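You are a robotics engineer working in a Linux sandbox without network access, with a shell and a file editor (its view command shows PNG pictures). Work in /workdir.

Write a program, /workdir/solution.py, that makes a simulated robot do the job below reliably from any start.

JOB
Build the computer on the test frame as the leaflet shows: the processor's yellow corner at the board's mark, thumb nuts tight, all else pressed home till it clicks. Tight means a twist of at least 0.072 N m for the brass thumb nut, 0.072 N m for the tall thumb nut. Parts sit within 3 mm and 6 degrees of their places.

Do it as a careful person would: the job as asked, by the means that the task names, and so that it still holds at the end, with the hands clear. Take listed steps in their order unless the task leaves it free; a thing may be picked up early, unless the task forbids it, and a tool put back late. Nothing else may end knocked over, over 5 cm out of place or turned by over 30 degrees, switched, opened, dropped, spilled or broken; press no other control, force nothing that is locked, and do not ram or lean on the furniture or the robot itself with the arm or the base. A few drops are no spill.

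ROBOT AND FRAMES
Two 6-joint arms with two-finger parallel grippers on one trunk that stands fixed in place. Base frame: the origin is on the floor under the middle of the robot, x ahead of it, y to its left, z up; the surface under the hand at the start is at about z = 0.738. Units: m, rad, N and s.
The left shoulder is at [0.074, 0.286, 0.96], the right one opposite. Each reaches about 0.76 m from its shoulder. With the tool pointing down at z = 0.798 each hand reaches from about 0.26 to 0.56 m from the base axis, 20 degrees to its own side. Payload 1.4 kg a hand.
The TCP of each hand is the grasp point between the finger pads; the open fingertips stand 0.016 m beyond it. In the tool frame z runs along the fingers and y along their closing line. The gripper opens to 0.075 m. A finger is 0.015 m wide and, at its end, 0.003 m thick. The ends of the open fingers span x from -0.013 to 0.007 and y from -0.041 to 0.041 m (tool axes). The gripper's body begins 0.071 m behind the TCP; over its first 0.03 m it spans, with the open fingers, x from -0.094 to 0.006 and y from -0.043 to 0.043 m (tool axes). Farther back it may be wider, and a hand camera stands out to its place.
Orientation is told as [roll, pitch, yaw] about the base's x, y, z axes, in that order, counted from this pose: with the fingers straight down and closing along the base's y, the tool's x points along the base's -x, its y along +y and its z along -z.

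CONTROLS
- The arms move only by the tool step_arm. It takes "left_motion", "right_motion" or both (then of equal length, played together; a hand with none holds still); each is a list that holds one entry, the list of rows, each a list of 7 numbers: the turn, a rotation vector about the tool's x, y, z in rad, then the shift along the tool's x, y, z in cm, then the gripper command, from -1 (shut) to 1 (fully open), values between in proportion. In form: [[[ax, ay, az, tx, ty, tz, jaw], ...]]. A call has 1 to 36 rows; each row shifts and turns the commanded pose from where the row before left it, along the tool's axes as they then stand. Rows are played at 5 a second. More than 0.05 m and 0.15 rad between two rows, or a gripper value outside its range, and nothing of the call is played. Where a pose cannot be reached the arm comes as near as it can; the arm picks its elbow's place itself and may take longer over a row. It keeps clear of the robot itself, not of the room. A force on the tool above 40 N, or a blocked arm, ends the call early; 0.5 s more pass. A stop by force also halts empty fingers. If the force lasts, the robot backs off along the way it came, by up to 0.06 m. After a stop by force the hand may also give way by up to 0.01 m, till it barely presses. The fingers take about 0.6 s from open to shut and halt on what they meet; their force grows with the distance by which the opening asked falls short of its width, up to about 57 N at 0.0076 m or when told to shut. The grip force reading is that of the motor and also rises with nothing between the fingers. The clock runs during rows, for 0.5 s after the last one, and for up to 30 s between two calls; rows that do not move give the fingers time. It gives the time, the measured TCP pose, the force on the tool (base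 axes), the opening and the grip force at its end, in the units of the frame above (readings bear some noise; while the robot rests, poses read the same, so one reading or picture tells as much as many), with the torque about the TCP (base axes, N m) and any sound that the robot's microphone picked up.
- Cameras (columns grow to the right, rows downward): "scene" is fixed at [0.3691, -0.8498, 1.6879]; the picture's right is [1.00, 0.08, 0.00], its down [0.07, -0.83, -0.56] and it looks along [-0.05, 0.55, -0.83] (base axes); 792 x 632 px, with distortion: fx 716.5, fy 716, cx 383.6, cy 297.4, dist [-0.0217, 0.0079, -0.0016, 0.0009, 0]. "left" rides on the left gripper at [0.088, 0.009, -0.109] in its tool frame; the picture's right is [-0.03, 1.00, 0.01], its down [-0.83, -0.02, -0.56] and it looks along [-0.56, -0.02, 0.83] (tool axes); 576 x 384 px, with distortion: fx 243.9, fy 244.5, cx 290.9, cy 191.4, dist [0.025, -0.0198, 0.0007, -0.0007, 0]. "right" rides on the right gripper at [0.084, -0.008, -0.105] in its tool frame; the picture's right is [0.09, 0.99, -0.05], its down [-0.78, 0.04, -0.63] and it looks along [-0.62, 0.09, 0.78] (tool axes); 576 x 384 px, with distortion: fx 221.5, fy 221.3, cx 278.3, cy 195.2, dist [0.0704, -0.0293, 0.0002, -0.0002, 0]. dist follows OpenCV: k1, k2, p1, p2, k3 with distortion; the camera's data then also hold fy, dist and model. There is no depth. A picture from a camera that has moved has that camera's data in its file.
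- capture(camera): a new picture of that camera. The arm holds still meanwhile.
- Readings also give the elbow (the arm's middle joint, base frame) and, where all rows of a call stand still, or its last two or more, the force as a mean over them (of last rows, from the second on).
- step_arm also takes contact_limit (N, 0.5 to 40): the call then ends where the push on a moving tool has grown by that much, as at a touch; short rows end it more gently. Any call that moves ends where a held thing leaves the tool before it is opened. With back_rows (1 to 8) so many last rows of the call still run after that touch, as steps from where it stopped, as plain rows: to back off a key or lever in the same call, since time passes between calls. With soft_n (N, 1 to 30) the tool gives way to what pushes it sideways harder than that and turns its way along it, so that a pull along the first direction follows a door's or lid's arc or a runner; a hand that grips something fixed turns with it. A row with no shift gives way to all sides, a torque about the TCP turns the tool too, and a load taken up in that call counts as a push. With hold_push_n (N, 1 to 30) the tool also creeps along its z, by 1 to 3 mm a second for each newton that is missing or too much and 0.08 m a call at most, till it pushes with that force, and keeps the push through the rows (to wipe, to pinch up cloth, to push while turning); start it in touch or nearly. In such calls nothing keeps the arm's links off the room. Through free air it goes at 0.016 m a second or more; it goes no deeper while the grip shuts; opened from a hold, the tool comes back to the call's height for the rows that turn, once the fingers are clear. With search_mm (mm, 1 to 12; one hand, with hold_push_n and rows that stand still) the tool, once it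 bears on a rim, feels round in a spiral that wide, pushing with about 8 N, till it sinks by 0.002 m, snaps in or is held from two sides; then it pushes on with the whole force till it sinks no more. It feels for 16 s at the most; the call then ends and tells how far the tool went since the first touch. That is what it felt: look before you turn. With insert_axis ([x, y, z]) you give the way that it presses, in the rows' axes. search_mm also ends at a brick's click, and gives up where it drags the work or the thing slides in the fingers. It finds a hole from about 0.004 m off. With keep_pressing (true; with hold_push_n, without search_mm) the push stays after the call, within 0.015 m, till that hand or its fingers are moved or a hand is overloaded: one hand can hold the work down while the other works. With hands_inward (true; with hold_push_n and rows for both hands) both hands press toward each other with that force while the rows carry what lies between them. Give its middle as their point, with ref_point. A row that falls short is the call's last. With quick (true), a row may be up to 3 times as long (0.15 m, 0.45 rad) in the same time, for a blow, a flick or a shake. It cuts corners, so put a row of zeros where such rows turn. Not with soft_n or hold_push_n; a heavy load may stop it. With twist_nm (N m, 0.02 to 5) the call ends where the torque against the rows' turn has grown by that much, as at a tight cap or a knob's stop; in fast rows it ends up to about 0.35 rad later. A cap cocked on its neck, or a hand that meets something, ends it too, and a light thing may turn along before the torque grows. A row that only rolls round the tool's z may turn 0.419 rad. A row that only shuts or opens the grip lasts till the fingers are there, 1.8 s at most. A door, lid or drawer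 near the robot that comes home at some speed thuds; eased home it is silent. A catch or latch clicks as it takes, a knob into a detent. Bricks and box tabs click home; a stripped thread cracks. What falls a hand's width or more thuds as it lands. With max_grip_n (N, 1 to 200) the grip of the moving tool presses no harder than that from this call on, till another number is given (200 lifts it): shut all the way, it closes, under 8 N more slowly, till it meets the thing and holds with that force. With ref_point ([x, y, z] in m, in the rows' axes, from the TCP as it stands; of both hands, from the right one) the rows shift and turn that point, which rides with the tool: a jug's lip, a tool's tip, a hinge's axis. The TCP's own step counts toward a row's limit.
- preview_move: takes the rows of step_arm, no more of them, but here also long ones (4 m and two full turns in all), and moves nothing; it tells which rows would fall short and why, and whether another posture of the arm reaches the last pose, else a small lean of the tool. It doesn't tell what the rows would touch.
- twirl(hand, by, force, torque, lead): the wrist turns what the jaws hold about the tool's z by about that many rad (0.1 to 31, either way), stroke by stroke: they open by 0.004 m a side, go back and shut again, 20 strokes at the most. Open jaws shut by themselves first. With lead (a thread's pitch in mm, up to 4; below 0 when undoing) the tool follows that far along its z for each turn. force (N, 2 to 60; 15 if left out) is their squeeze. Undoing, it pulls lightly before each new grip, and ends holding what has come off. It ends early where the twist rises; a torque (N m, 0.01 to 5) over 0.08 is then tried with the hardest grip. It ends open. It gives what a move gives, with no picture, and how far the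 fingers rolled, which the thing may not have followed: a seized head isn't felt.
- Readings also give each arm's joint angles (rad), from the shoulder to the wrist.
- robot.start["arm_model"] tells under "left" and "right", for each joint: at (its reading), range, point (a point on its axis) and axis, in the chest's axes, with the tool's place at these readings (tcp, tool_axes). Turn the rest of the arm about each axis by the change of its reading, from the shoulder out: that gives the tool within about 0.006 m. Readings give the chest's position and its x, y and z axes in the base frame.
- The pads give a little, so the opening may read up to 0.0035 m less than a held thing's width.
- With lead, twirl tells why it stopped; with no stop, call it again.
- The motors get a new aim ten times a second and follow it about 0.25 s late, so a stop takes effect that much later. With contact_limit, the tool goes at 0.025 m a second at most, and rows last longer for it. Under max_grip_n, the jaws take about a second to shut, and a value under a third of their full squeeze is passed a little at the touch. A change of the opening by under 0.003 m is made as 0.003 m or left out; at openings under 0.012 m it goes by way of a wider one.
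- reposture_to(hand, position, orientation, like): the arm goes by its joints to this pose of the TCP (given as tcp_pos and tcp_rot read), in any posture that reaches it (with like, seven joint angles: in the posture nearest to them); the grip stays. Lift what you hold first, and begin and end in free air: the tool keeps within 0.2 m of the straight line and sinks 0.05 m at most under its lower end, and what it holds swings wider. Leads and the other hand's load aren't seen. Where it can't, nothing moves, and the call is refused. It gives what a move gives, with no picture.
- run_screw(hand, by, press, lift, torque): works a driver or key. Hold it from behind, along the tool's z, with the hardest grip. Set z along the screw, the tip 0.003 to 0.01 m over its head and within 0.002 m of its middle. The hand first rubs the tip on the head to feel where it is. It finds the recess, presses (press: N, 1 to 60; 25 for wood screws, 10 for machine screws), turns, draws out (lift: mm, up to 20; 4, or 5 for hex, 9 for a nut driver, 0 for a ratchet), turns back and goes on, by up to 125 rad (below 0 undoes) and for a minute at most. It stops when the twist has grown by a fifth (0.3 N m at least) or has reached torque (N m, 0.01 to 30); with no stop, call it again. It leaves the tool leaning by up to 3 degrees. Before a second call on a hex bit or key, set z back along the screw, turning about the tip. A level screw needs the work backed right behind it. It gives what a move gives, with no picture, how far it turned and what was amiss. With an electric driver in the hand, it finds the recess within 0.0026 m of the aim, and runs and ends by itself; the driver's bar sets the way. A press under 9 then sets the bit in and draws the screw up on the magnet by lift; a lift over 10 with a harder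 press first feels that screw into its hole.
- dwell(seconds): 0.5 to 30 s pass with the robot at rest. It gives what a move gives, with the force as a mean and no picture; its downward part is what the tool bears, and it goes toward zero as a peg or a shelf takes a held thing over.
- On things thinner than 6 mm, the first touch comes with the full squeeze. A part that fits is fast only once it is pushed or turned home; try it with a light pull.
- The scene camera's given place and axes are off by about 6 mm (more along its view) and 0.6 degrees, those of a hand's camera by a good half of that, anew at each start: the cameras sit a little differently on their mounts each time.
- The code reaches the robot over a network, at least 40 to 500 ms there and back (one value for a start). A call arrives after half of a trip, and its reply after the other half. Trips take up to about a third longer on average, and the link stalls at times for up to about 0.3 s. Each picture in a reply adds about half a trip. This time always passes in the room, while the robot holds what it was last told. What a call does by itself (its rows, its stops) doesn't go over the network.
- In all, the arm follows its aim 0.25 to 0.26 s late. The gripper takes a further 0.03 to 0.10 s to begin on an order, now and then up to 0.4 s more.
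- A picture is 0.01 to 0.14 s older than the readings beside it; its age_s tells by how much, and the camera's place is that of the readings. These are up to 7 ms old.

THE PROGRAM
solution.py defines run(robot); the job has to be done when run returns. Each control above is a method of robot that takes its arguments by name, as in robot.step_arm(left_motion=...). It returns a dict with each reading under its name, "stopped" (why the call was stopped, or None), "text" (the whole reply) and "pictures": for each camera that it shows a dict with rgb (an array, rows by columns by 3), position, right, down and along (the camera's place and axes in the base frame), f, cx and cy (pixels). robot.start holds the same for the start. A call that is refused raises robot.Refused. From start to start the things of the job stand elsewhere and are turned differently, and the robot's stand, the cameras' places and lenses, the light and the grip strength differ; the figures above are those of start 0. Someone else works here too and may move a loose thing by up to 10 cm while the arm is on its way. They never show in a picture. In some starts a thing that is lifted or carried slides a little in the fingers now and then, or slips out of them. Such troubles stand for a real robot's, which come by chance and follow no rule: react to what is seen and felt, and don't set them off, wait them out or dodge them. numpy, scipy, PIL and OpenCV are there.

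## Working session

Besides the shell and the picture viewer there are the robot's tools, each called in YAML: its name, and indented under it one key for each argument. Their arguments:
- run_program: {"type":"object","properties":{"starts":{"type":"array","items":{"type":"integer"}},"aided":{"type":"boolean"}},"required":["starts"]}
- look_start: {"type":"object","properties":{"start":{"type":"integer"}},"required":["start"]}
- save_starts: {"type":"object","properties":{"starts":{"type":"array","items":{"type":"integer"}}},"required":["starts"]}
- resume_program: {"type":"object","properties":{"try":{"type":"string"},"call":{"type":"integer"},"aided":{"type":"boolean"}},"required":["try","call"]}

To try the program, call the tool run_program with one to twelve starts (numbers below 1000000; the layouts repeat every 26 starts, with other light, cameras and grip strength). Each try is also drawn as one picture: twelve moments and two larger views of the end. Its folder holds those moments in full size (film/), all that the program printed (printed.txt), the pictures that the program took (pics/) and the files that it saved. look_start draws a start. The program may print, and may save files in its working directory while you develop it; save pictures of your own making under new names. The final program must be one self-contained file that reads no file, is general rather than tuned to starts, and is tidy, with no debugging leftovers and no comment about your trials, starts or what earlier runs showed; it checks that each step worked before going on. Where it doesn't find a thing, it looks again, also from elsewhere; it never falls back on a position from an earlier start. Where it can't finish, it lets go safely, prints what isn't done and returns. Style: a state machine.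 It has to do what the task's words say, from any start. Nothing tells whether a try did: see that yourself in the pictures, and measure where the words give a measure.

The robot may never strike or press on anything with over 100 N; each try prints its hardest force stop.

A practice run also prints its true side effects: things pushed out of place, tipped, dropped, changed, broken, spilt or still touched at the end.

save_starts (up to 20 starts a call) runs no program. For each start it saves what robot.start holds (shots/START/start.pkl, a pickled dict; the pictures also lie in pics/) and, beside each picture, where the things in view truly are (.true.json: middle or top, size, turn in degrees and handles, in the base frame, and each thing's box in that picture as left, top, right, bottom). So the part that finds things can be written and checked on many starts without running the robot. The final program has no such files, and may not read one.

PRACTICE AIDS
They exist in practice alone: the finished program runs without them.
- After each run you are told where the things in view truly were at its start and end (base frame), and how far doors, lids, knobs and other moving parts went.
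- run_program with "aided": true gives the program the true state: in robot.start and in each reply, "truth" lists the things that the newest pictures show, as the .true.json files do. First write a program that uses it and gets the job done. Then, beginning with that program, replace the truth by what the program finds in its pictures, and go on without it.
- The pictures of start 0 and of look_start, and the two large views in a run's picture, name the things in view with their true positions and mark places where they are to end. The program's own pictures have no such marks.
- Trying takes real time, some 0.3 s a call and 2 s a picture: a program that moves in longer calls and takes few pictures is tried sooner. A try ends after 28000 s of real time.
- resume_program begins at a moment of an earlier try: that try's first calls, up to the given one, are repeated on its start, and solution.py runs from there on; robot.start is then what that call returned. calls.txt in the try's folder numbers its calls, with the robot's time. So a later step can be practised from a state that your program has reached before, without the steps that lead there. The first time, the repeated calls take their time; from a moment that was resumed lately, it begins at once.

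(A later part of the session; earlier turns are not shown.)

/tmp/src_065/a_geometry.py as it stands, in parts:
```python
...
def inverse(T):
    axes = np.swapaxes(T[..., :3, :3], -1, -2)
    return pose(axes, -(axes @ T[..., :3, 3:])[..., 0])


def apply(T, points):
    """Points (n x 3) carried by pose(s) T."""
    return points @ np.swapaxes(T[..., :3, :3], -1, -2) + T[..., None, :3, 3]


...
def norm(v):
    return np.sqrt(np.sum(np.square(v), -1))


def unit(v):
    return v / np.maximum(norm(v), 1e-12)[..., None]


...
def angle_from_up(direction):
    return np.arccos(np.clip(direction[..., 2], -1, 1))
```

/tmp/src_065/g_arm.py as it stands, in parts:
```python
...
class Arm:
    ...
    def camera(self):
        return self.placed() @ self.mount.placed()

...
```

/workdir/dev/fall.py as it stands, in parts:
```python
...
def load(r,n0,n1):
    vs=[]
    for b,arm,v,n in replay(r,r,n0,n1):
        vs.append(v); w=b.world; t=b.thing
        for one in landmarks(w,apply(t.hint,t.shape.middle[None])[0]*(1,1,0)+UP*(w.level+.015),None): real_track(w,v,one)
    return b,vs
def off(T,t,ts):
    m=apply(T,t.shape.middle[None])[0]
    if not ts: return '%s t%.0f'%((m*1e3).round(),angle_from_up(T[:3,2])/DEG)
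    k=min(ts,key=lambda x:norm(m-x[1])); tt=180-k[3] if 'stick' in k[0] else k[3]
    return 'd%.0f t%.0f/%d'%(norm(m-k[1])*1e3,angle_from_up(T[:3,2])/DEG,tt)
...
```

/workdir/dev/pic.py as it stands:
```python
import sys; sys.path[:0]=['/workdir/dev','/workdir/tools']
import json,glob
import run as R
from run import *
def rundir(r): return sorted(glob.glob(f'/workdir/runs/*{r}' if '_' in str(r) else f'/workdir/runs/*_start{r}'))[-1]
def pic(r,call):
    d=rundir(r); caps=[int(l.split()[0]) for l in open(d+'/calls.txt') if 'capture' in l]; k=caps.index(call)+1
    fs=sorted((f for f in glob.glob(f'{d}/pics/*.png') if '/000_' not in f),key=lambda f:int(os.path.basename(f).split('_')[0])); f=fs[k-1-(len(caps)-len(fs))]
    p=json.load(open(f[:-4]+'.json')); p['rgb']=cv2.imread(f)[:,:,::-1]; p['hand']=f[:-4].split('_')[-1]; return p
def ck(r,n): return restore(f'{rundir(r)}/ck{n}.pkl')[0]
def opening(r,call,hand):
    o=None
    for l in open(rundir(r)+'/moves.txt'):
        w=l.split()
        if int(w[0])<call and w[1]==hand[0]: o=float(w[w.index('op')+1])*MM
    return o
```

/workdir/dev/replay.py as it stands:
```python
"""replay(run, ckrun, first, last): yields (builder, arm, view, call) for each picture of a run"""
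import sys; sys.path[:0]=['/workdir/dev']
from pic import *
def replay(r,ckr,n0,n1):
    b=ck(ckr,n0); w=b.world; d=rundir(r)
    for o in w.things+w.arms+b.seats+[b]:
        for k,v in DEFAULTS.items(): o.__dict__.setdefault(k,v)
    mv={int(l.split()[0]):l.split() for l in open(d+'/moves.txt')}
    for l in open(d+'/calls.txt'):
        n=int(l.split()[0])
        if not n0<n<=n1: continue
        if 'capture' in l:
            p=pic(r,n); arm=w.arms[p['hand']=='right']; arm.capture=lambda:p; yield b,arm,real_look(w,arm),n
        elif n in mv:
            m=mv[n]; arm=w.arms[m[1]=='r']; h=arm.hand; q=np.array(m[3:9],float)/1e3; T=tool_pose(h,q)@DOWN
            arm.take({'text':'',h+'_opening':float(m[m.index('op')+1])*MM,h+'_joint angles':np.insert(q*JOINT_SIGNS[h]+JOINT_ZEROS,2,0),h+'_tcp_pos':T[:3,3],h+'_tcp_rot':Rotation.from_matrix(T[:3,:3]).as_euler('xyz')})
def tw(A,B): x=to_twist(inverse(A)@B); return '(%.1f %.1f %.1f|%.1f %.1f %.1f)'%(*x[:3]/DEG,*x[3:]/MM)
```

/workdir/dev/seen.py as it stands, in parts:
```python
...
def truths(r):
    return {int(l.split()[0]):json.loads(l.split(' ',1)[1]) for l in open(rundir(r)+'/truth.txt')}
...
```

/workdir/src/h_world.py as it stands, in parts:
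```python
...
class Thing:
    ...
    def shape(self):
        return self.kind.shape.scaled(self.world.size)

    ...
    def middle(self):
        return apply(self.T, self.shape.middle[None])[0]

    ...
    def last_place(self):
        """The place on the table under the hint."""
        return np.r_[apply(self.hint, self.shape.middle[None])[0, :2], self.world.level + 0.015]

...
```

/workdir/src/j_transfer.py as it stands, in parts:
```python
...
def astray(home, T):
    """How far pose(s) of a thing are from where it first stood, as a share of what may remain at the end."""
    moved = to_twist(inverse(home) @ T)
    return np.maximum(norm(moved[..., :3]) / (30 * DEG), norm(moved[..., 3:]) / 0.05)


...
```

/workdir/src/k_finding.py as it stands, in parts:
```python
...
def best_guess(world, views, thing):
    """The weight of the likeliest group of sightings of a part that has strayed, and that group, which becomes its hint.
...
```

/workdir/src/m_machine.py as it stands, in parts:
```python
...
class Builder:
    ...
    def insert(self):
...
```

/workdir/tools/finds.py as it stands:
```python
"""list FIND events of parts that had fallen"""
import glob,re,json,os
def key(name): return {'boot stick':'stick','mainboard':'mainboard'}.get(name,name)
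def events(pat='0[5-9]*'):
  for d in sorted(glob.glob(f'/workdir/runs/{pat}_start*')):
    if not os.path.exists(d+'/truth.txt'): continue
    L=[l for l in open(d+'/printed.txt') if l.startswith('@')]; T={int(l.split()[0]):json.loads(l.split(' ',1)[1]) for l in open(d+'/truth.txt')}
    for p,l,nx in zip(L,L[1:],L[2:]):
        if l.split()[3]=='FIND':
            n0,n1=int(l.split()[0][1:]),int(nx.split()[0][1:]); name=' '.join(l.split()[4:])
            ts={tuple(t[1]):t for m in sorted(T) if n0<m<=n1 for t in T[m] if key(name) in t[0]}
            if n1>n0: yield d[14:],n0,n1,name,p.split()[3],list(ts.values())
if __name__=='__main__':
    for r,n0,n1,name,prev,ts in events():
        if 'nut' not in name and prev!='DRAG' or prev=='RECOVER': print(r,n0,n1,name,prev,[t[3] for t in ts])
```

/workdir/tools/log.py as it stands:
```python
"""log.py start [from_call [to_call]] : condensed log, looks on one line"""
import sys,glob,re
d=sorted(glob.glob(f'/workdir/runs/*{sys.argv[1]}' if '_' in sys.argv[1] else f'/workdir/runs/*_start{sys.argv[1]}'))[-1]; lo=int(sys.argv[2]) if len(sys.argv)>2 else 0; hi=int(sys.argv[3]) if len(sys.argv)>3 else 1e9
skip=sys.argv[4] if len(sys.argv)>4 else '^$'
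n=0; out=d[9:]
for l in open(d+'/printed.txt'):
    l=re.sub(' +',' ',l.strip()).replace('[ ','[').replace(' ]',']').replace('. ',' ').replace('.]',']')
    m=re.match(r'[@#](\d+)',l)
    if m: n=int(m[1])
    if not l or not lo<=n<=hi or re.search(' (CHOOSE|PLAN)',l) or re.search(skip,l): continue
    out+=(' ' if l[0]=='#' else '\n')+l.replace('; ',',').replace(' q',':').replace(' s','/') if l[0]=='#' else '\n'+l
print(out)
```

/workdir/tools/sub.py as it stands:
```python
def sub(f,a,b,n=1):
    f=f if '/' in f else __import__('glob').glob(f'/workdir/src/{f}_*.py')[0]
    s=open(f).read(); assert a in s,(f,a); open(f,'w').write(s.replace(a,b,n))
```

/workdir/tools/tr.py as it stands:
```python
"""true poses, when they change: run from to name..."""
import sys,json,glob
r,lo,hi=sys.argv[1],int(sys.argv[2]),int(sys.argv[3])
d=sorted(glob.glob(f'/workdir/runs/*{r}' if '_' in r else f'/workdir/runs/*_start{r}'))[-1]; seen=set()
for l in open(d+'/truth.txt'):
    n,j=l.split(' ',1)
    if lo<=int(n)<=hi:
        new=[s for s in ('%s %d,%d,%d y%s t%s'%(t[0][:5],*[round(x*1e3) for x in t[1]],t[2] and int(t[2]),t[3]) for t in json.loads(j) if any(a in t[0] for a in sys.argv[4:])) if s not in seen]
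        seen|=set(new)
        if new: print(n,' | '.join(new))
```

View /workdir/runs/066_start426/film.png

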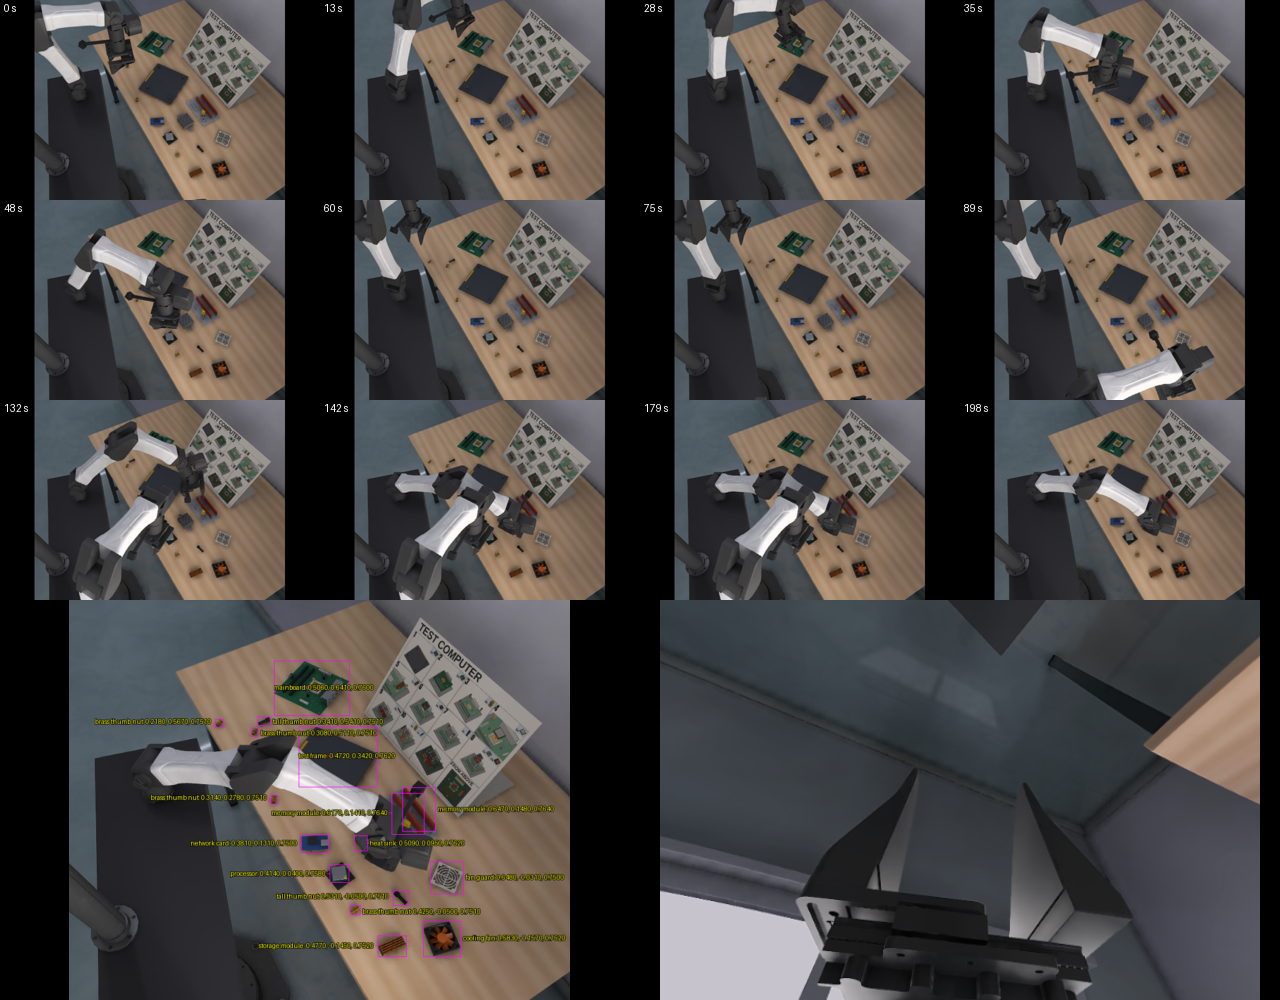

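```bash
cd /workdir; python tools/log.py 421 1474 1520 '#' | cut -c1-220; echo; python tools/log.py 427 1100 1142 | cut -c1-260; grep "^11\(2[0-9]\|3[0-9]\) " runs/066_start427/moves.txt | cut -c1-150 | head -16
```

```text
runs/066_start421
held [0.1 0 0.4] cinf
@1474 t2725 real3277 INSERT boot stick
peck 0.0 0.0 [8.8 0.4 -2.2 -0 0.3 9.2]
peck 0.0 0.0 [8.2 -4.1 0.1 0 0.2 9.1]
witness 3.3
peck 0.0 -0.0 [9.1 -0.4 -2.7 0.2 0 9.3]
press 9.0 [0.6 0.7 -0] [4.2, -0.2, 7.4]
press 15.0 [0.7 1 -2.1] [0.3, -0.6, 14.1]
!! 1496 ['heard: snap']
press 20.0 [-0.4 -0.1 -6.8] [0.3, -1.4, 22.2]
!! 1501 ['right hand out of reach, approached as far as the arm can: row 1 (row 1: the arm would meet the other arm; short by 0.006 m and 0.017 rad)']
insert: the right arm was stopped: out of reach
@1501 t2770 real3343 RECOVER boot stick
!! 1504 ['right hand out of reach, approached as far as the arm can: row 1 (row 1: the arm would meet the other arm; short by 0.007 m and 0.0 rad)']
recover: the right arm was stopped: out of reach
@1504 t2773 real3347 RECOVER boot stick
!! 1507 ['right hand out of reach, approached as far as the arm can: row 1 (row 1: the arm would meet the other arm; short by 0.012 m and 0.0 rad)']
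recover: the right arm was stopped: out of reach
@1507 t2776 real3348 RECOVER boot stick
!! 1510 ['right hand out of reach, approached as far as the arm can: row 1 (row 1: the arm would meet the other arm; short by 0.014 m and 0.017 rad)']
recover: the right arm was stopped: out of reach
@1510 t2779 real3350 RECOVER boot stick
@1517 t2797 real3358 CHECK boot stick
@1517 t2797 real3362 TAKE network card 7.2 R110[4,26,22]=L50[0,-5,36]=

runs/066_start427 #1103 l mainb:61/1,heat NO:32/34,cooli:63/140,test:80/10,fan g:56/40 #1104 r mainb:67/6,heat NO:19/125,cooli:76/125,test:80/8,fan g:61/3
peck 0.0 0.0 [-6 -46.8 -3.1 0.3 -1.4 0.9]
press 9.0 [0.1 0.2 -0.1] [0.6, -0.7, 12.2]
press 15.0 [-0.1 0.2 0.2] [-2.8, -1.7, 14.9]
press 20.0 [0.1 0.1 0.2] [3.3, 1.4, 20.3]
press 24.0 [-0.1 0.2 0] [-1.8, -1.8, 23.6]
press 27.0 [-1.6 -0.7 -1.8] [0.0, -0.7, 26.8]
press 30.0 [-2.9 -1.6 -6.1] [-0.4, 0.0, 30.8]
@1117 t1880 real2013 CHECK fan guard #1118 r mainb:69/3,heat NO:31/119,cooli NO:29/1,test:79/1,fan g:64/7
sits [5.3 55.2 -35.5 -0.1 0.3 0.2]
@1118 t1880 real2014 PRESS fan guard
presser R 0.0 0.0 0.8 #1121 r mainb:65/8,heat NO:30/96,cooli:40/19,fan g:67/5
press 9.0 [-1.2 0.4 -0.6] [-2.6, -2.4, 14.2]
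press 15.0 [-0.9 0.7 -0.2] [-1.3, 0.6, 16.2]
press 20.0 [-0.9 1.3 -0.2] [-0.3, -0.1, 21.4]
!! 1133 ['stopped in row 1 (right hand): the force on the tool passed its limit at 89 N (the readings are from after the stop); the commanded pose is now the measured one']
press: the right arm was stopped: stopped in row 1 (right hand): the force on the tool passed its limit at 89 N (the readings are from after the stop); the commanded pose is now the measured one
@1133 t1905 real2034 RECOVER fan guard #1140 r mainb:63/8
@1140 t1913 real2042 CHECK fan guard #1141 r mainb:64/3,heat NO:25/32,cooli NO:34/11,test:83/18,fan g NO:17/154
sits [-1.5 -9.6 1.2 0.5 1 -1]
1120 r q 406 780 -316 -482 24 -1698 | lag -5 23 -11 15 -11 -6 | bias 3 5 -18 13 -5 -4 | op 0.0 F 1.0 2.3 1.7
1122 r q 406 801 -271 -550 37 -1696 | lag -4 21 -3 5 2 5 | bias 1 5 -18 17 -4 -2 | op 0.0 F 0.7 0.1 1.3
1123 r q 405 791 -257 -556 37 -1690 | lag -3 -12 -15 11 -4 -1 | bias 1 3 -17 16 -5 -2 | op 0.0 F 7.3 3.3 -0.5
1124 r q 404 798 -275 -541 35 -1696 | lag -2 24 -19 17 -9 -7 | bias 1 5 -18 16 -5 -2 | op 0.0 F -9.1 -5.1 -0.5
1125 r q 405 798 -262 -560 34 -1694 | lag -3 10 -8 12 -6 -2 | bias 1 5 -15 13 -5 -2 | op 0.0 F 2.7 1.3 0.7
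1126 r q 406 798 -271 -540 34 -1696 | lag -4 4 -22 16 -1 -4 | bias 1 5 -16 16 -5 -2 | op 0.0 F -6.5 -1.6 -1.5
1127 r q 405 795 -267 -552 39 -1694 | lag -3 1 -2 4 -2 -1 | bias 1 5 -15 13 -5 -2 | op 0.0 F 8.2 3.0 0.8
1128 r q 406 798 -261 -554 28 -1695 | lag -4 20 -10 16 -7 -2 | bias 1 5 -14 14 -5 -2 | op 0.0 F 1.5 0.2 2.8
1129 r q 405 803 -260 -556 35 -1695 | lag -2 26 0 -6 5 -3 | bias 1 5 -14 14 -3 -2 | op 0.0 F -4.9 -2.4 2.0
1130 r q 407 806 -260 -557 28 -1695 | lag -2 68 21 6 -41 -1 | bias 1 5 -14 14 -3 -2 | op 0.0 F -2.6 -2.4 14.2
1131 r q 407 810 -264 -553 25 -1693 | lag 0 95 42 7 -70 -3 | bias 1 5 -14 14 -3 -2 | op 0.0 F -1.3 0.6 16.2
1132 r q 407 813 -264 -553 26 -1693 | lag 0 118 54 15 -95 -3 | bias 1 5 -14 14 -3 -2 | op 0.0 F -0.3 -0.1 21.4
1133 r q 393 815 -269 -599 -10 -1707 | lag 13 136 74 63 -79 11 | bias 1 5 -14 14 -3 -2 | op 0.0 F 4.3 1.2 1.0
1134 l q 1017 -41 262 -173 10 -13 | lag -6 -3 -19 12 8 3 | bias -2 -3 -2 -1 0 4 | op 67.2 F 0.7 0.2 -0.3
1135 r q 393 815 -269 -597 -10 -1707 | lag 0 0 0 -2 0 0 | bias 1 5 -14 14 -3 -2 | op 0.0 F 4.2 1.4 -0.2
1136 r q 406 770 -400 -379 -10 -1705 | lag 0 -28 3 -33 -1 -14 | bias 1 5 -14 14 -3 -2 | op 0.0 F -0.9 -1.0 -2.6
```

```bash
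cd /workdir; python tools/log.py 427 708 868 | cut -c1-200 | grep -v "^press" | head -40; python tools/tr.py 066_start427 700 850 "fan guard" "cooling fan" | cut -c1-200 | awk 'NR%3==0' | head -20
```

```text
runs/066_start427
@708 t1285 real1213 CHECK cooling fan
@708 t1285 real1214 TAKE fan guard 0.1 R10[0,0,7]= #710 r fan g:80/1 #712 r fan g:83/2 #714 r fan g:81/3 #721 r fan g:80/1 #723 r fan g:56/24
held [0.1 0.4 -1.3] cinf
DROP fan guard [371 -462 874]
@727 t1309 real1231 RECOVER fan guard #731 r mainb:63/1
@731 t1314 real1235 SEARCH fan guard
guess 1.16 1.16 1.14 1.06 1.05 1.04 [334.6 -459.7]
found [335 -460 738] up [0 0 1] w0.72 cinf
@739 t1330 real1260 TAKE fan guard 0.1 R10[0,0,7]= #741 r/lott:75/1,fan g:72/71 #743 r fan g:69/2 #748 r fan g:69/9 #756 r fan g:68/0 #758 r fan g:57/12
held [0.4 0.6 4.1] cinf
@758 t1363 real1277 INSERT fan guard #760 r mainb:65/1,heat:69/1,cooli:51/1,test:78/1,fan g:59/133 #762 r mainb:63/6,heat:71/1,cooli:52/1,test:74/2,fan g:61/50 #766 r mainb:64/5,heat:69/3,cooli:76/2,t
peck 0.0 0.0 [5.3 -16.9 0.3 -0 -0.3 -2.5]
@780 t1392 real1313 CHECK fan guard #781 r mainb:62/5,heat:71/6,cooli:56/4,test:78/4,fan g:68/1
sits [2 -41.4 -2.7 -0.4 -0.8 -2.5]
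@781 t1392 real1314 PRESS fan guard
@804 t1421 real1348 CHECK fan guard #805 r mainb:70/4,heat:63/11,cooli:68/7,test:74/5,fan g:65/18
sits [14.6 14.6 -6.1 -0.2 -1.1 -3.4]
@805 t1421 real1349 PRESS fan guard
@825 t1444 real1375 CHECK fan guard #826 r mainb:69/5,heat:63/4,cooli -,test:73/5,fan g:65/6
sits [5 12.2 -4.8 -0.3 -1.1 -3.2]
@826 t1444 real1376 PRESS fan guard
@849 t1470 real1407 CHECK fan guard #850 r mainb:70/8,heat:62/1,cooli:63/120,test:74/3,fan g:67/4
sits [3.3 14.5 -10.8 -0.4 -1.2 -3.5]
check: the fan guard does not click
@850 t1470 real1408 TAKE fan guard 0.1 R10[0,0,7]= #852 r mainb:62/4,netwo:70/43,fan g:68/38 #854 r mainb:62/6,heat:67/14,cooli:66/10,fan g:65/13 #859 r mainb:63/9,heat:65/16,cooli:52/0,fan g:59/13 #8
held [-0.4 0.1 0.5] cinf
@868 t1496 real1430 INSERT fan guard
723 fan g 300,-509,768 y172 t0
760 fan g 462,-74,830 y165 t178
781 fan g 459,-76,815 y164 t180
```

```bash
cd /workdir; cat tools/raw.py | head -30; cat dev/seen.py; ls runs/066_start427/pics | grep -v json | tr '\n' ' ' | grep -o "\b7[0-9][0-9]_[a-z]*" | tr '\n' ' '
```

```text
"""raw.py cols scale run:call[:x,y,half] ... (x,y,half in overlay pixels) -> v/a.png"""
import sys; sys.path[:0]=['/workdir/dev']
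from pic import *
c,s=int(sys.argv[1]),float(sys.argv[2]); ims=[]
for a in sys.argv[3:]:
    r,n,*k=a.split(':'); im=cv2.resize(View(pic(r,int(n)),1,None).rgb[:,:,::-1].clip(0,255),None,fx=2,fy=2,interpolation=cv2.INTER_CUBIC); im=(255*(im.clip(0,255)/255)**.75).astype(np.uint8)
    if k: x,y,h=map(int,k[0].split(',')); im=cv2.getRectSubPix(im,(3*h,2*h),(x,y))
    im=cv2.resize(im,(int(576*s),int(384*s)),interpolation=cv2.INTER_AREA if im.shape[1]>576*s else cv2.INTER_CUBIC); cv2.putText(im,f'{r}:{n}',(4,14),0,.5,(0,255,255),1); ims.append(im)
while len(ims)%c: ims.append(ims[0]*0)
cv2.imwrite('/workdir/v/a.png',np.vstack([np.hstack(ims[i:i+c]) for i in range(0,len(ims),c)]))
"""seen.py run ck first last name [cols]: crops of the pictures round the true place of a thing -> v/a.png"""
import sys; sys.path[:0]=['/workdir/dev']
from replay import *
def truths(r):
    return {int(l.split()[0]):json.loads(l.split(' ',1)[1]) for l in open(rundir(r)+'/truth.txt')}
def where(r,name,n0,n1):
    T=truths(r); return [t for n in sorted(T) if n0<n<=n1 for t in T[n] if name in t[0]][-1]
def crops(r,n0,n1,name,half=45):
    t=where(r,name,n0,n1); print(t); ims=[]
    for b,arm,v,n in replay(r,r,n0,n1):
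        p=v.project(apply(inverse(arm.camera().T),np.array([t[1]])))[0]
        if not (0<p[0]<576 and 0<p[1]<384): print(n,'out of view'); continue
        im=cv2.getRectSubPix(v.rgb[:,:,::-1].clip(0,255).astype(np.uint8),(3*half,2*half),tuple(map(float,p))); im=(255*(cv2.resize(im,(330,220),interpolation=cv2.INTER_CUBIC)/255)**.75).astype(np.uint8)
        cv2.putText(im,f'{r}:{n}',(4,14),0,.5,(0,255,255),1); ims.append(im)
    print('hint',b.thing.hint[:3,3].round(3) if b.thing.hint is not None else None,'level %.3f'%b.world.level)
    return ims
def sheet(ims,c=4):
    while len(ims)%c: ims.append(ims[0]*0)
    cv2.imwrite('/workdir/v/a.png',np.vstack([np.hstack(ims[i:i+c]) for i in range(0,len(ims),c)]))
if __name__=='__main__':
    ims=[]
    for a in sys.argv[1:]:
        r,n0,n1,name=a.split(':'); ims+=crops(r,int(n0),int(n1),name)
    sheet(ims)
702_right 704_right 706_right 708_right 711_right 713_right 717_right 721_right 723_right 725_right 727_right 729_right 731_right 733_right 736_right 743_right 745_right 747_right 749_right 752_right 763_right 765_right 767_right 774_right 776_right 780_right 784_right 786_right 789_right 791_right 793_right 795_right 797_right 
```

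```bash
cd /workdir; python tools/raw.py 2 0.95 066_427:712:570,380,190 066_427:721:570,420,190 066_427:743:570,380,190 066_427:756:570,420,190 2>&1 | tail -3
```

```text
    def rundir(r): return sorted(glob.glob(f'/workdir/runs/*{r}' if '_' in str(r) else f'/workdir/runs/*_start{r}'))[-1]
                          ~~~~~~~~~~~~~~~~~~~~~~~~~~~~~~~~~~~~~~~~~~~~~~~~~~~~~~~~~~~~~~~~~~~~~~~~~~~~~~~~~~~~~~~~~~^^^^
IndexError: list index out of range
```

View /workdir/v/a.png

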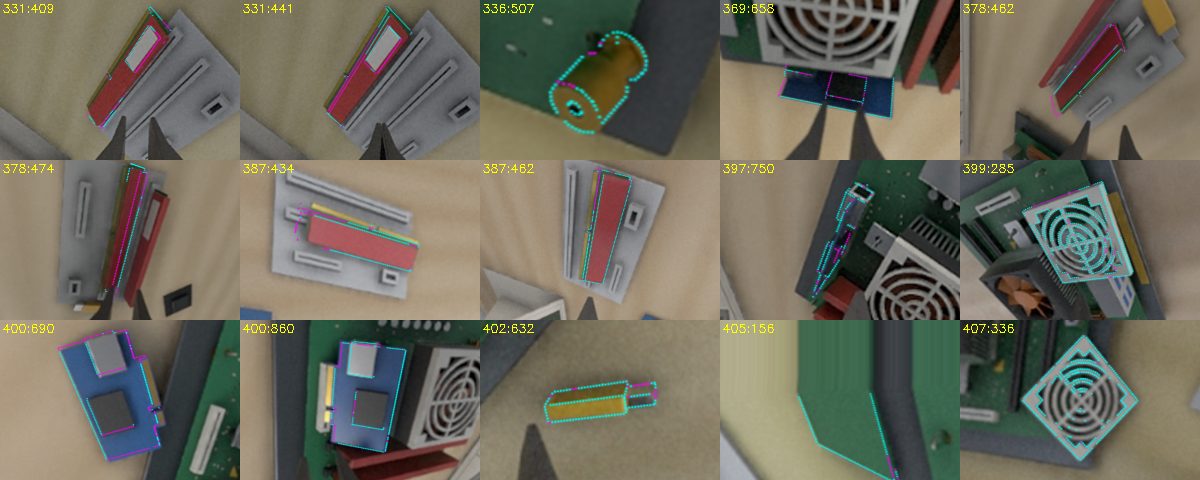

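```bash
cd /workdir; python tools/raw.py 2 0.95 427:712:570,380,190 427:721:570,420,190 427:743:570,380,190 427:756:570,420,190 2>&1 | tail -3
```

```text
(no output)
```

View /workdir/v/a.png

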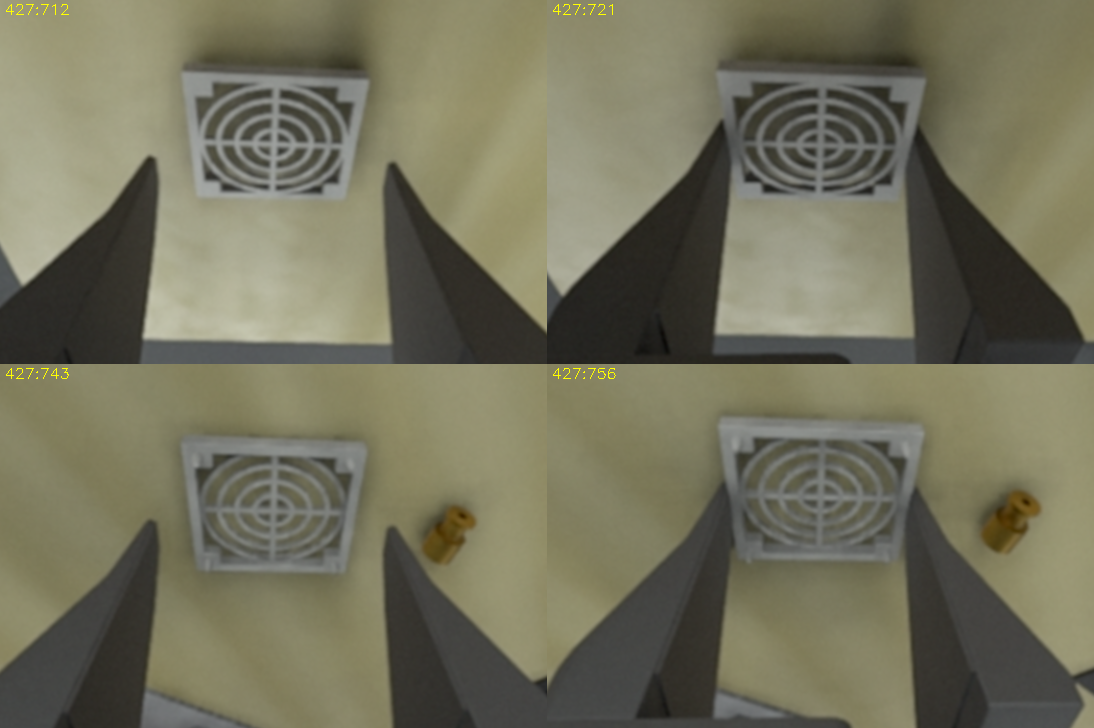

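```bash
cd /workdir; cat dev/fall.py; grep -h "SEARCH fan" runs/066_start{417,422,424,427}/printed.txt; grep -n "def through" -A4 src/b_solids.py; grep -n "blocks" src/b_solids.py
```

```text
"""fall.py run:n0[:n1] ... : the general finder on FIND views"""
import sys; sys.path[:0]=['/workdir/dev','/workdir/tools']
from seen import *
from finds import events
def load(r,n0,n1):
    vs=[]
    for b,arm,v,n in replay(r,r,n0,n1):
        vs.append(v); w=b.world; t=b.thing
        for one in landmarks(w,apply(t.hint,t.shape.middle[None])[0]*(1,1,0)+UP*(w.level+.015),None): real_track(w,v,one)
    return b,vs
def off(T,t,ts):
    m=apply(T,t.shape.middle[None])[0]
    if not ts: return '%s t%.0f'%((m*1e3).round(),angle_from_up(T[:3,2])/DEG)
    k=min(ts,key=lambda x:norm(m-x[1])); tt=180-k[3] if 'stick' in k[0] else k[3]
    return 'd%.0f t%.0f/%d'%(norm(m-k[1])*1e3,angle_from_up(T[:3,2])/DEG,tt)
def show(w,v,t,T,label):
    t.attach(w.table,w.belief.certain(T)); im=draw(w,v,[t]); p=v.project(apply(inverse(v.arm.camera().T),t.middle[None]))[0]*im.shape[1]/576; t.parent=None
    h=int(t.shape.radius*v.focal[0]/norm(T[:3,3]-v.arm.camera().T[:3,3])*1.3*im.shape[1]/576)+10
    im=cv2.resize(cv2.getRectSubPix(im,(3*h,2*h),tuple(map(float,p.clip(0,[im.shape[1]-1,im.shape[0]-1])))),(240,160)); cv2.putText(im,label,(2,12),0,.4,(0,255,255),1); return im
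if __name__=='__main__':
    want=[a.split(':') for a in sys.argv[1:]]; ims=[]
    for r,n0,n1,name,prev,ts in events():
        if not any(r.replace('_start','_').endswith(a[0]) and (len(a)<2 or int(a[1])==n0) for a in want): continue
        b,vs=load(r,n0,n1); w=b.world; t=b.thing; t0=time.time(); best_guess(w,vs,t); dt=time.time()-t0; out=[]; seen_=[]
        for fv,s,ss in sorted(t.guesses,key=lambda g:-g[0]*g[1]):
            if not ss or len(out)>2 or any(astray(ss[0].rest,U@t.kind.turns).min()<.3 for U in seen_): continue
            T=ss[0].rest; seen_.append(T)
            out.append('%.2f%s %s'%(s*fv,'r'*(fv>1),off(T,t,ts)))
            if len(out)==1: ims.append(show(w,max(ss,key=lambda x:x.fit.length).view,t,T,f'{r[-3:]}:{n0}'))
        print(r.replace('_start','_'),n0,name[:7],len(vs),'%.0fs'%dt,' | '.join(out),flush=True)
    sheet(ims,5)
@633 t993 real1082 SEARCH fan guard 
@576 t974 real972 SEARCH fan guard 
@618 t1015 real1047 SEARCH fan guard 
@863 t1333 real1416 SEARCH fan guard 
@731 t1314 real1235 SEARCH fan guard 
@1053 t1783 real1894 SEARCH fan guard 
@1149 t1931 real2056 SEARCH fan guard 
81:def through(bottom, top, layer=1):
82-    """Height range of a pattern that shows on both faces."""
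83-    return bottom - 0.015 * layer, top + 0.015 * layer
84-
85-
111:        blocks = np.array([[s.corners.min(0), s.corners.max(0)] for s in solids])
112:        self.blocks = blocks[np.ptp(blocks, axis=1).min(1) > 0.3 * MM]
116:        for name in ("offsets", "ends", "corners", "low", "high", "middle", "radius", "blocks"):
```

```bash
cd /workdir; cat > dev/fall2.py <<'E'
import sys; sys.path[:0]=['/workdir/dev','/workdir/tools']
from fall import *
for a in sys.argv[1:]:
    r,n0=a.split(':'); n0=int(n0); L=[int(l.split()[0][1:]) for l in open(rundir(r)+'/printed.txt') if l[0]=='@']; n1=min(x for x in L if x>n0)
    b,vs=load(r,n0,n1); w=b.world; t=b.thing; best_guess(w,vs,t); out=[]; seen_=[]
    T_=truths(r); ts=[x for n in sorted(T_) if n0-3<n<=n1+12 for x in T_[n] if t.kind.name in x[0]]
    for fv,s,ss in sorted(t.guesses,key=lambda g:-g[0]*g[1]):
        if not ss or len(out)>2 or any(astray(ss[0].rest,U@t.kind.turns).min()<.3 for U in seen_): continue
        T=ss[0].rest; seen_.append(T); out.append('%.2f%s %s q%s'%(s*fv,'r'*(fv>1),off(T,t,ts),[int(x.fit.quality*100) for x in ss]))
    print(a,len(vs),' | '.join(out),flush=True)
E
A="417:633 422:576 424:618 424:863 427:731"; python dev/fall2.py $A; cat > /tmp/e.py <<'E'
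import sys; sys.path.insert(0,'tools')
from sub import sub
sub('c','''    layer = functools.partial(through, 5.4, 10)
    solids = [box(30, 30, layer(0), "white"), box(26.5, 26.5, layer(1), "shade"),
              box(1, 26.5, layer(10), "white"), box(26.5, 1, layer(10), "white")]
''','''    layer = functools.partial(through, 8.6, 10)
    solids = [box(26.5, 26.5, layer(1), "shade"), box(1, 26.5, layer(10), "white"), box(26.5, 1, layer(10), "white")]
    for rim in ((-30, -26.5), (26.5, 30)):
        solids += [box(rim, 30, (5.4, 10), "white"), box(26.5, rim, (5.4, 10), "white")]
''')
E
python /tmp/e.py; python dev/fall2.py $A
```

```text
Traceback (most recent call last):
  File "/workdir/dev/fall2.py", line 9, in <module>
    T=ss[0].rest; seen_.append(T); out.append('%.2f%s %s q%s'%(s*fv,'r'*(fv>1),off(T,t,ts),[int(x.fit.quality*100) for x in ss]))
                                                                    ~~~^^~~~~~
TypeError: can't multiply sequence by non-int of type 'numpy.bool'
Traceback (most recent call last):
  File "/workdir/dev/fall2.py", line 9, in <module>
    T=ss[0].rest; seen_.append(T); out.append('%.2f%s %s q%s'%(s*fv,'r'*(fv>1),off(T,t,ts),[int(x.fit.quality*100) for x in ss]))
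                                                                    ~~~^^~~~~~
TypeError: can't multiply sequence by non-int of type 'numpy.bool'
```

```bash
cd /workdir; sed -i "s/'r'\*(fv>1)/'r'*int(fv>1)/" dev/fall.py dev/fall2.py; A="417:633 422:576 424:618 424:863 427:731 065_start399:285"; python dev/fall2.py $A
```

```text
417:633 4 1.09r d28 t1/6 q[83, 80, 79, 67] | 1.03r d28 t180/6 q[82, 78, 79, 75] | 0.15 d190 t80/6 q[58, 51, 36]
422:576 4 0.85 d5 t12/12 q[76, 77, 74, 73] | 0.56 d10 t168/12 q[72, 64, 59, 62] | -0.05r d301 t0/12 q[38, 28]
424:618 4 0.59 d17 t137/42 q[70, 69, 67, 65] | 0.58 d16 t128/42 q[73, 67, 67, 61] | 0.56 d18 t138/42 q[73, 68, 68, 58]
424:863 4 0.92 d13 t179/180 q[75, 76, 76, 73] | 0.82 d9 t168/180 q[76, 76, 75, 60] | 0.74 d14 t3/180 q[75, 73, 70, 70]
427:731 4 1.24r d10 t180/180 q[77, 80, 78, 75] | 1.15r d10 t0/180 q[79, 76, 73, 76] | 1.07 d13 t169/180 q[79, 76, 78, 76]
065_start399:285 4 0.60 d20 t174/4 q[74, 67, 67, 67] | -0.04 d325 t134/4 q[20] | -0.07 d310 t118/4 q[35, 22]
```

```bash
cd /workdir; python tools/log.py 421 366 392 | cut -c1-200; python dev/seen.py 421:375:389:storage
```

```text
runs/066_start421 #367 r/tora:59/3
held [0.4 1.7 -0.2] cinf
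DROP storage module [452 -291 848]
@371 t795 real809 RECOVER storage module #375 r mainb:69/17
@375 t801 real812 SEARCH storage module
guess 0.00 0.00 0.00 0.00 -0.04 -0.04 [233.9 -302.9]
guess 0.00 0.00 0.00 0.00 0.00 0.00 [233.9 -302.9]
@389 t836 real844 SURVEY storage module
scale 0.941 missing ['storage module']
['storage module', [0.454, -0.279, 0.768], -19.0, 90]
385 out of view
hint [ 0.451 -0.29   0.84 ] level 0.733
```

View /workdir/v/a.png

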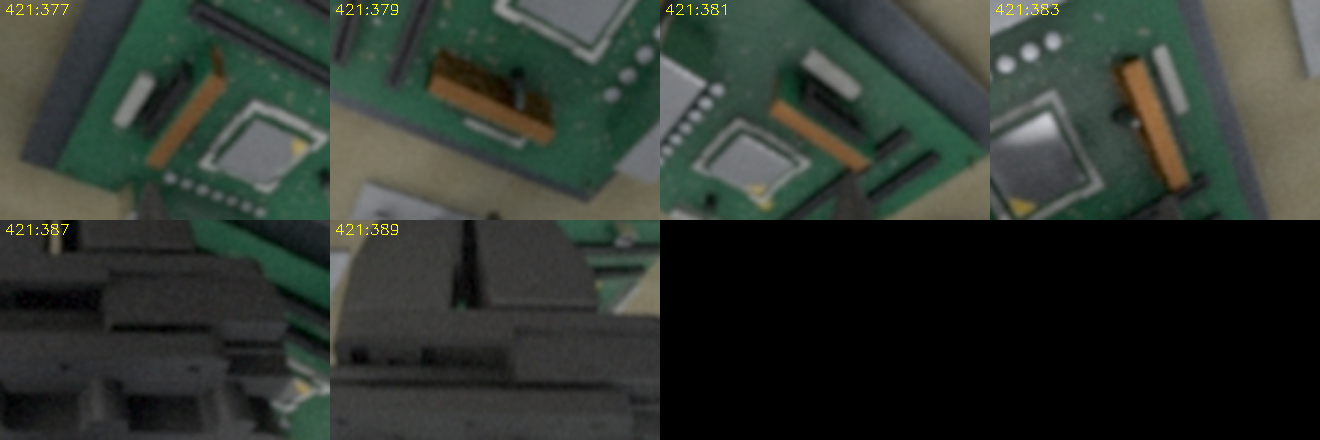

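```bash
cd /workdir; sed -n 1,50p src/b_solids.py; sed -n 1,95p src/d_vision.py; sed -n 335,360p src/d_vision.py
```

```text
# ---------------------------------------------------------------------------------------------
# Shapes made of convex solids, and what a ray meets on them
# ---------------------------------------------------------------------------------------------

# Material: log brightness against the table, log red/green, log blue/green; then their spreads.
PALETTE = {
    "table": (0.00, 0.11, -0.33, 0.30, 0.035, 0.05),
    "green": (-0.72, -0.70, -0.36, 0.30, 0.28, 0.13),
    "black": (-1.20, 0.00, 0.00, 0.40, 0.08, 0.12),
    "slate": (-0.65, -0.05, 0.06, 0.28, 0.07, 0.10),
    "white": (0.15, 0.01, -0.01, 0.30, 0.06, 0.09),
    "grey": (-0.15, 0.00, 0.04, 0.30, 0.07, 0.09),
    "steel": (-0.10, -0.01, 0.00, 0.42, 0.08, 0.12),
    "fins": (-0.40, 0.00, 0.00, 0.42, 0.08, 0.12),
    "mirror": (-0.45, -0.10, -0.20, 0.55, 0.35, 0.20),
    "yellow": (-0.15, 0.25, -1.08, 0.32, 0.09, 0.28),
    "gold": (-0.35, 0.22, -0.95, 0.40, 0.10, 0.28),
    "orange": (-0.25, 0.62, -0.62, 0.35, 0.12, 0.22),
    "blades": (-0.85, 0.52, -0.45, 0.60, 0.22, 0.30),
    "brass": (-0.50, 0.26, -1.05, 0.50, 0.10, 0.33),
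    "copper": (-0.60, 0.55, -0.47, 0.50, 0.16, 0.20),
    "red": (-0.70, 0.84, -0.08, 0.35, 0.20, 0.15),
    "blue": (-0.55, -0.40, 0.45, 0.30, 0.20, 0.17),
    "shade": (-0.65, 0.08, -0.17, 0.45, 0.10, 0.18),
    "finger": (-1.00, 0.03, -0.05, 0.40, 0.08, 0.12),
}
MATERIAL = {name: k for k, name in enumerate(PALETTE)}


class Solid:
    """Convex body between two rings of corners (mm)."""

    def __init__(self, lower, upper, material, smooth=False):
        self.corners = np.vstack([lower, upper]) * MM
        self.material, self.smooth = material, smooth

    def faces(self):
        n = len(self.corners) // 2
        sides = [[k, (k + 1) % n, n + (k + 1) % n, n + k] for k in range(n)]
        return sides + [list(range(n)), list(range(n, 2 * n))]

    def edges(self):
        """Rows of two corners, the two faces that meet there, and whether the edge is sharp."""
        n = len(self.corners) // 2
        for k in range(n):
            yield k, (k + 1) % n, k, n, True
            yield n + k, n + (k + 1) % n, k, n + 1, True
            yield k, n + k, k, (k - 1) % n, not self.smooth


# ---------------------------------------------------------------------------------------------
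# Pictures, and fitting a shape's edges to them
# ---------------------------------------------------------------------------------------------

def colour_features(rgb):
    r, g, b = np.moveaxis(np.log(np.maximum(rgb, 0) + np.float32(8)), -1, 0)
    return np.stack([np.log(np.maximum(rgb, 0).mean(-1) + np.float32(8)), r - g, b - g], -1)


class View:
    """An undistorted picture. Poses handed to its methods are in the camera's axes.

    tint is the camera's colour cast; wood is the table's colour as seen so far, if it has been."""

    def __init__(self, picture, tint, wood):
        self.focal = np.array([picture["f"], picture["fy"]])
        self.centre = np.array([picture["cx"], picture["cy"]])
        self.size = np.array(picture["rgb"].shape[1::-1])
        lens = np.array([[self.focal[0], 0, self.centre[0]], [0, self.focal[1], self.centre[1]], [0, 0, 1]])
        u, v = cv2.initUndistortRectifyMap(lens, np.array(picture["dist"]), None, lens,
                                           tuple(map(int, self.size)), cv2.CV_32FC1)
        self.rgb = cv2.remap(np.float32(picture["rgb"] / tint), u, v, cv2.INTER_CUBIC, borderMode=cv2.BORDER_REPLICATE)
        self.valid = np.pad(((u > 3) & (v > 4) & (u < self.size[0] - 4) & (v < self.size[1] - 4))[3:-3, 3:-3], 3)
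        self.features = colour_features(cv2.GaussianBlur(self.rgb, (0, 0), 0.6))
        some = self.features[10:260:3, ::3].reshape(-1, 3)
        if wood is None:
            warmth = some[:, 1] - some[:, 2]
            wood = np.median(some[warmth > 0.6 * np.percentile(warmth, 90)], 0)
        wooden = some[(abs(some - wood)[:, 1:] < (0.07, 0.09)).all(1)]
        self.wood = np.median(wooden, 0) if len(wooden) > 1500 else wood
        self.palette = np.array(list(PALETTE.values()), np.float32)
        self.palette[:, 0] += self.wood[0]
        self.palette[0, :3] = self.wood

    def project(self, points):
        return points[..., :2] / np.maximum(points[..., 2:], 1e-3) * self.focal + self.centre

    def rays(self, pixels):
        flat = (pixels - self.centre) / self.focal
        return np.concatenate([flat, np.ones_like(flat[..., :1])], -1)

    def cells(self, pixels):
        """Row and column indices of pixels, kept within the picture."""
        whole = np.clip(pixels + 0.5, 0, self.size - 1).astype(int)
        return whole[..., 1], whole[..., 0]

    def sample(self, pixels):
        return cv2.remap(self.rgb, pixels.astype(np.float32), None, cv2.INTER_LINEAR,
                         borderMode=cv2.BORDER_REPLICATE)

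    def odds(self, features, material):
        """Likelihood of colours under a material, against a colour that may be anything."""
        entry = self.palette[material]
        distance = sum(np.square((features[..., k] - entry[..., k]) / entry[..., k + 3]) for k in range(3))
        return 0.12 / entry[..., 3:].prod(-1) / np.square(np.square(1 + distance / 5))

    def likeness(self, features, material):
        return np.log(self.odds(features, material))

    def wooden(self, features):
        return (abs(features - self.wood + (0.1, 0, 0.02)) < (0.6, 0.08, 0.09)).all(-1)

    def uncovered(self, bodies):
        """Mask of the pixels at which none of these (shape, pose) bodies shows."""
        mask = np.uint8(self.valid)
        for shape, T in bodies:
            for block in shape.blocks:
                corners = apply(T, np.array(list(itertools.product(*block.T))))
                if corners[:, 2].max() > 0.01:
                    corners[:, 2] = np.maximum(corners[:, 2], 0.01)
                    cv2.fillConvexPoly(mask, cv2.convexHull(np.int32(self.project(corners).round())), 0)
        return mask

    def cast(self, bodies, pixels):
        """For each pixel: which of the (shape, pose) bodies shows there (-1: none), its face, material and nearness."""
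        rays = self.rays(pixels.reshape(-1, 2))
        nearest, body = np.zeros(len(rays)), np.full(len(rays), -1)
        face, material = np.zeros(len(rays), int), np.zeros(len(rays), int)
        directions = unit(rays)
        for number, (shape, T) in enumerate(bodies):
            middle = T[:3, :3] @ shape.middle + T[:3, 3]
            near = np.flatnonzero(middle @ middle - np.square(directions @ middle) < shape.radius ** 2)
            if len(near):
                nearness, met = shape.cast(inverse(T)[:3, 3], rays[near] @ T[:3, :3])
                nearer = nearness > nearest[near]
                k = near[nearer]
                nearest[k], body[k], face[k] = nearness[nearer], number, met[nearer]
                material[k] = shape.material[met[nearer]]
        return tuple(a.reshape(pixels.shape[:-1]) for a in (body, face, material, nearest))


class Outline:
    """Points on the edges of a shape that show in a view, each with the picture's edges near it."""
def pixels_around(view, shape, T):
    """A square of pixels that covers a shape and its surroundings."""
    corners = np.clip(view.project(apply(T, shape.corners)), 0, view.size)
    middle, half = (corners.max(0) + corners.min(0)) / 2, np.ptp(corners, axis=0) / 2 + 1
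    return (middle + square_grid(48) * half).reshape(48, 48, 2)


def colour_match(view, shape, T, others):
    """How clearly (0 to 1) the colours of a shape stand out at a pose."""
    pixels, materials = pixels_around(view, shape, T), telling_materials(shape)
    body, _, material, _ = view.cast([(shape, T), *others], pixels)
    counted = cv2.dilate(np.uint8(body == 0), np.ones((9, 9))) * view.valid[view.cells(pixels)] * (material != MATERIAL["mirror"])
    labels = (material[..., None] == materials) & (body == 0)[..., None]
    weights = contrast_weights(labels.reshape(48 * 48, -1), counted.ravel())
    return float(weights.ravel() @ memberships(view, view.features[view.cells(pixels)], materials).ravel())


def lookalike_evidence(view, shape, poses, others):
    """Log likelihoods of poses with much the same outline, from the pixels at which they differ."""
    pixels = pixels_around(view, shape, poses[0])
    materials = np.array([view.cast([(shape, T), *others], pixels)[2] for T in poses])
    differing = (materials != materials[0]).any(0) & view.valid[view.cells(pixels)]
    likeness = np.clip(view.likeness(view.features[view.cells(pixels[differing])], materials[:, differing]), -2, 2)
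    return likeness.sum(1) * min(np.prod(pixels[1, 1] - pixels[0, 0]), 1)
```

```bash
cd /workdir; cat > /tmp/e.py <<'E'
import sys; sys.path.insert(0,'tools')
from sub import sub
sub('k','''        self.gains = np.stack([np.clip(gain, -2, 2 * familiar) for gain in gains], -1)
''','''        self.gains = np.stack([np.clip(gain, -2, 2 * familiar) for gain in gains], -1)
        metals = np.isin(materials, [MATERIAL[name] for name in ("mirror", "steel", "copper")])
        self.gains[..., materials == MATERIAL["mirror"]] = self.gains.max(-1, where=metals, initial=-2, keepdims=True)
''')
sub('k','''    thing.hint = group[0].rest if group else None
''','''    thing.hint = group[0].rest if weight > 0.01 else thing.hint
''')
sub('k','and that group, which becomes its hint.','and that group, which gives its hint.')
sub('m',"thing.last_place()[:2] * 1e3 if group else ''","thing.last_place()[:2] * 1e3")
E
python /tmp/e.py; python dev/fall2.py 421:375; python tools/log.py 424 228 282 | cut -c1-250; python tools/tr.py 424 228 300 processor | tr '\n' '|'
```

```text
421:375 7 -0.04 d80 t7/90 q[4]
runs/066_start424 #229 l proce:65/2 #231 l proce:73/2
held [1 -0.5 2.6] c543
DROP processor [450 32 827]
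@235 t424 real506 RECOVER processor #240 l mainb:72/4
@240 t430 real509 SEARCH processor
guess 1.26 1.24 1.23 0.78 0.62 0.60 [398.1 26.7]
found [397 27 742] up [0 -0 1] w0.84 c290
@248 t447 real536 TAKE processor 1.9 L30[0,-8,1]= #250 l mainb:66/2,heat:58/36,proce NO:39/68
take: the processor is not where it was
@250 t464 real544 RECOVER processor #254 l mainb:63/2
@254 t469 real547 SEARCH processor
guess 0.76 0.73 0.69 0.68 0.47 0.27 [398.5 26.5]
found [399 26 741] up [0 0 1] w0.61 c367
@264 t491 real570 TAKE processor 2.2 L30[0,8,1]= #267 l mainb:68/3,heat:59/14,proce NO:37/60
take: the processor is not where it was
@267 t512 real579 RECOVER processor #271 l mainb:62/3
@271 t517 real582 SEARCH processor
guess 0.77 0.74 0.74 0.74 0.56 0.42 [398.2 26.8]
found [399 27 741] up [0 0 1] w0.62 c380
@280 t538 real604 TAKE processor 2.3 L50[0,0,1]=
229 proce 399,31,732 y-121 t0|231 proce 398,32,758 y-121 t1|235 proce 398,17,732 y-176 t0|295 proce 396,18,759 y-176 t1|297 proce 551,28,780 y-95 t0|299 proce 550,29,768 y-96 t1|
```

```bash
cd /workdir; cat > /tmp/g.py <<'E'
import sys; sys.path[:0]=['/workdir/dev','/workdir/tools']
from fall import *
for a in sys.argv[1:]:
    r,n0=a.split(':'); n0=int(n0); L=[int(l.split()[0][1:]) for l in open(rundir(r)+'/printed.txt') if l[0]=='@']; n1=min(x for x in L if x>n0)
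    b,vs=load(r,n0,n1); w=b.world; t=b.thing; best_guess(w,vs[:4],t); print(a,'level %.0f'%(w.level*1e3))
    for fv,s,ss in sorted(t.guesses,key=lambda g:-g[0]*g[1])[:8]:
        if ss: print(' %.2f %.2f'%(fv,s),(ss[0].place*1e3).round(),'t%.0f'%(angle_from_up(ss[0].rest[:3,2])/DEG),[(int(x.fit.quality*100),int(x.colour*100),round(float(norm(np.cross(apply(x.fit.pose,t.shape.middle[None])[0],unit(apply(inverse(x.view.arm.camera().T),x.place[None])[0]))))*1e3,1)) for x in ss])
        else: print(' empty')
E
python /tmp/g.py 424:240 421:375
```

```text
424:240 level 730
 1.25 1.01 [398.  27. 743.] t0 [(70, 69, 4.2), (73, 61, 3.8), (69, 59, 3.3), (65, 48, 6.4)]
 1.25 0.99 [398.  27. 743.] t0 [(70, 68, 4.1), (73, 61, 3.9), (69, 59, 3.3), (64, 49, 6.2)]
 1.25 0.98 [398.  27. 743.] t0 [(70, 68, 4.2), (73, 61, 3.8), (69, 59, 3.5), (64, 49, 6.2)]
 1.00 0.86 [398.  27. 733.] t0 [(71, 69, 0.6), (74, 61, 0.8), (68, 58, 0.4), (0, 0, 0.4)]
 1.00 0.86 [398.  27. 733.] t0 [(72, 69, 0.4), (74, 61, 0.8), (68, 59, 0.3), (0, 0, 1.3)]
 1.00 0.76 [398.  27. 733.] t0 [(71, 65, 0.5), (73, 55, 0.6), (67, 52, 0.5), (0, 0, 1.0)]
 1.00 0.63 [399.  27. 732.] t0 [(72, 64, 0.2), (67, 52, 0.5), (66, 47, 0.7)]
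 1.00 0.56 [399.  27. 733.] t1 [(72, 69, 0.1), (68, 59, 0.5)]
421:375 level 733
 empty
 empty
 empty
 empty
 empty
 empty
 empty
 1.00 -0.04 [ 451. -291.  847.] t7 [(4, 0, 2.6)]
```

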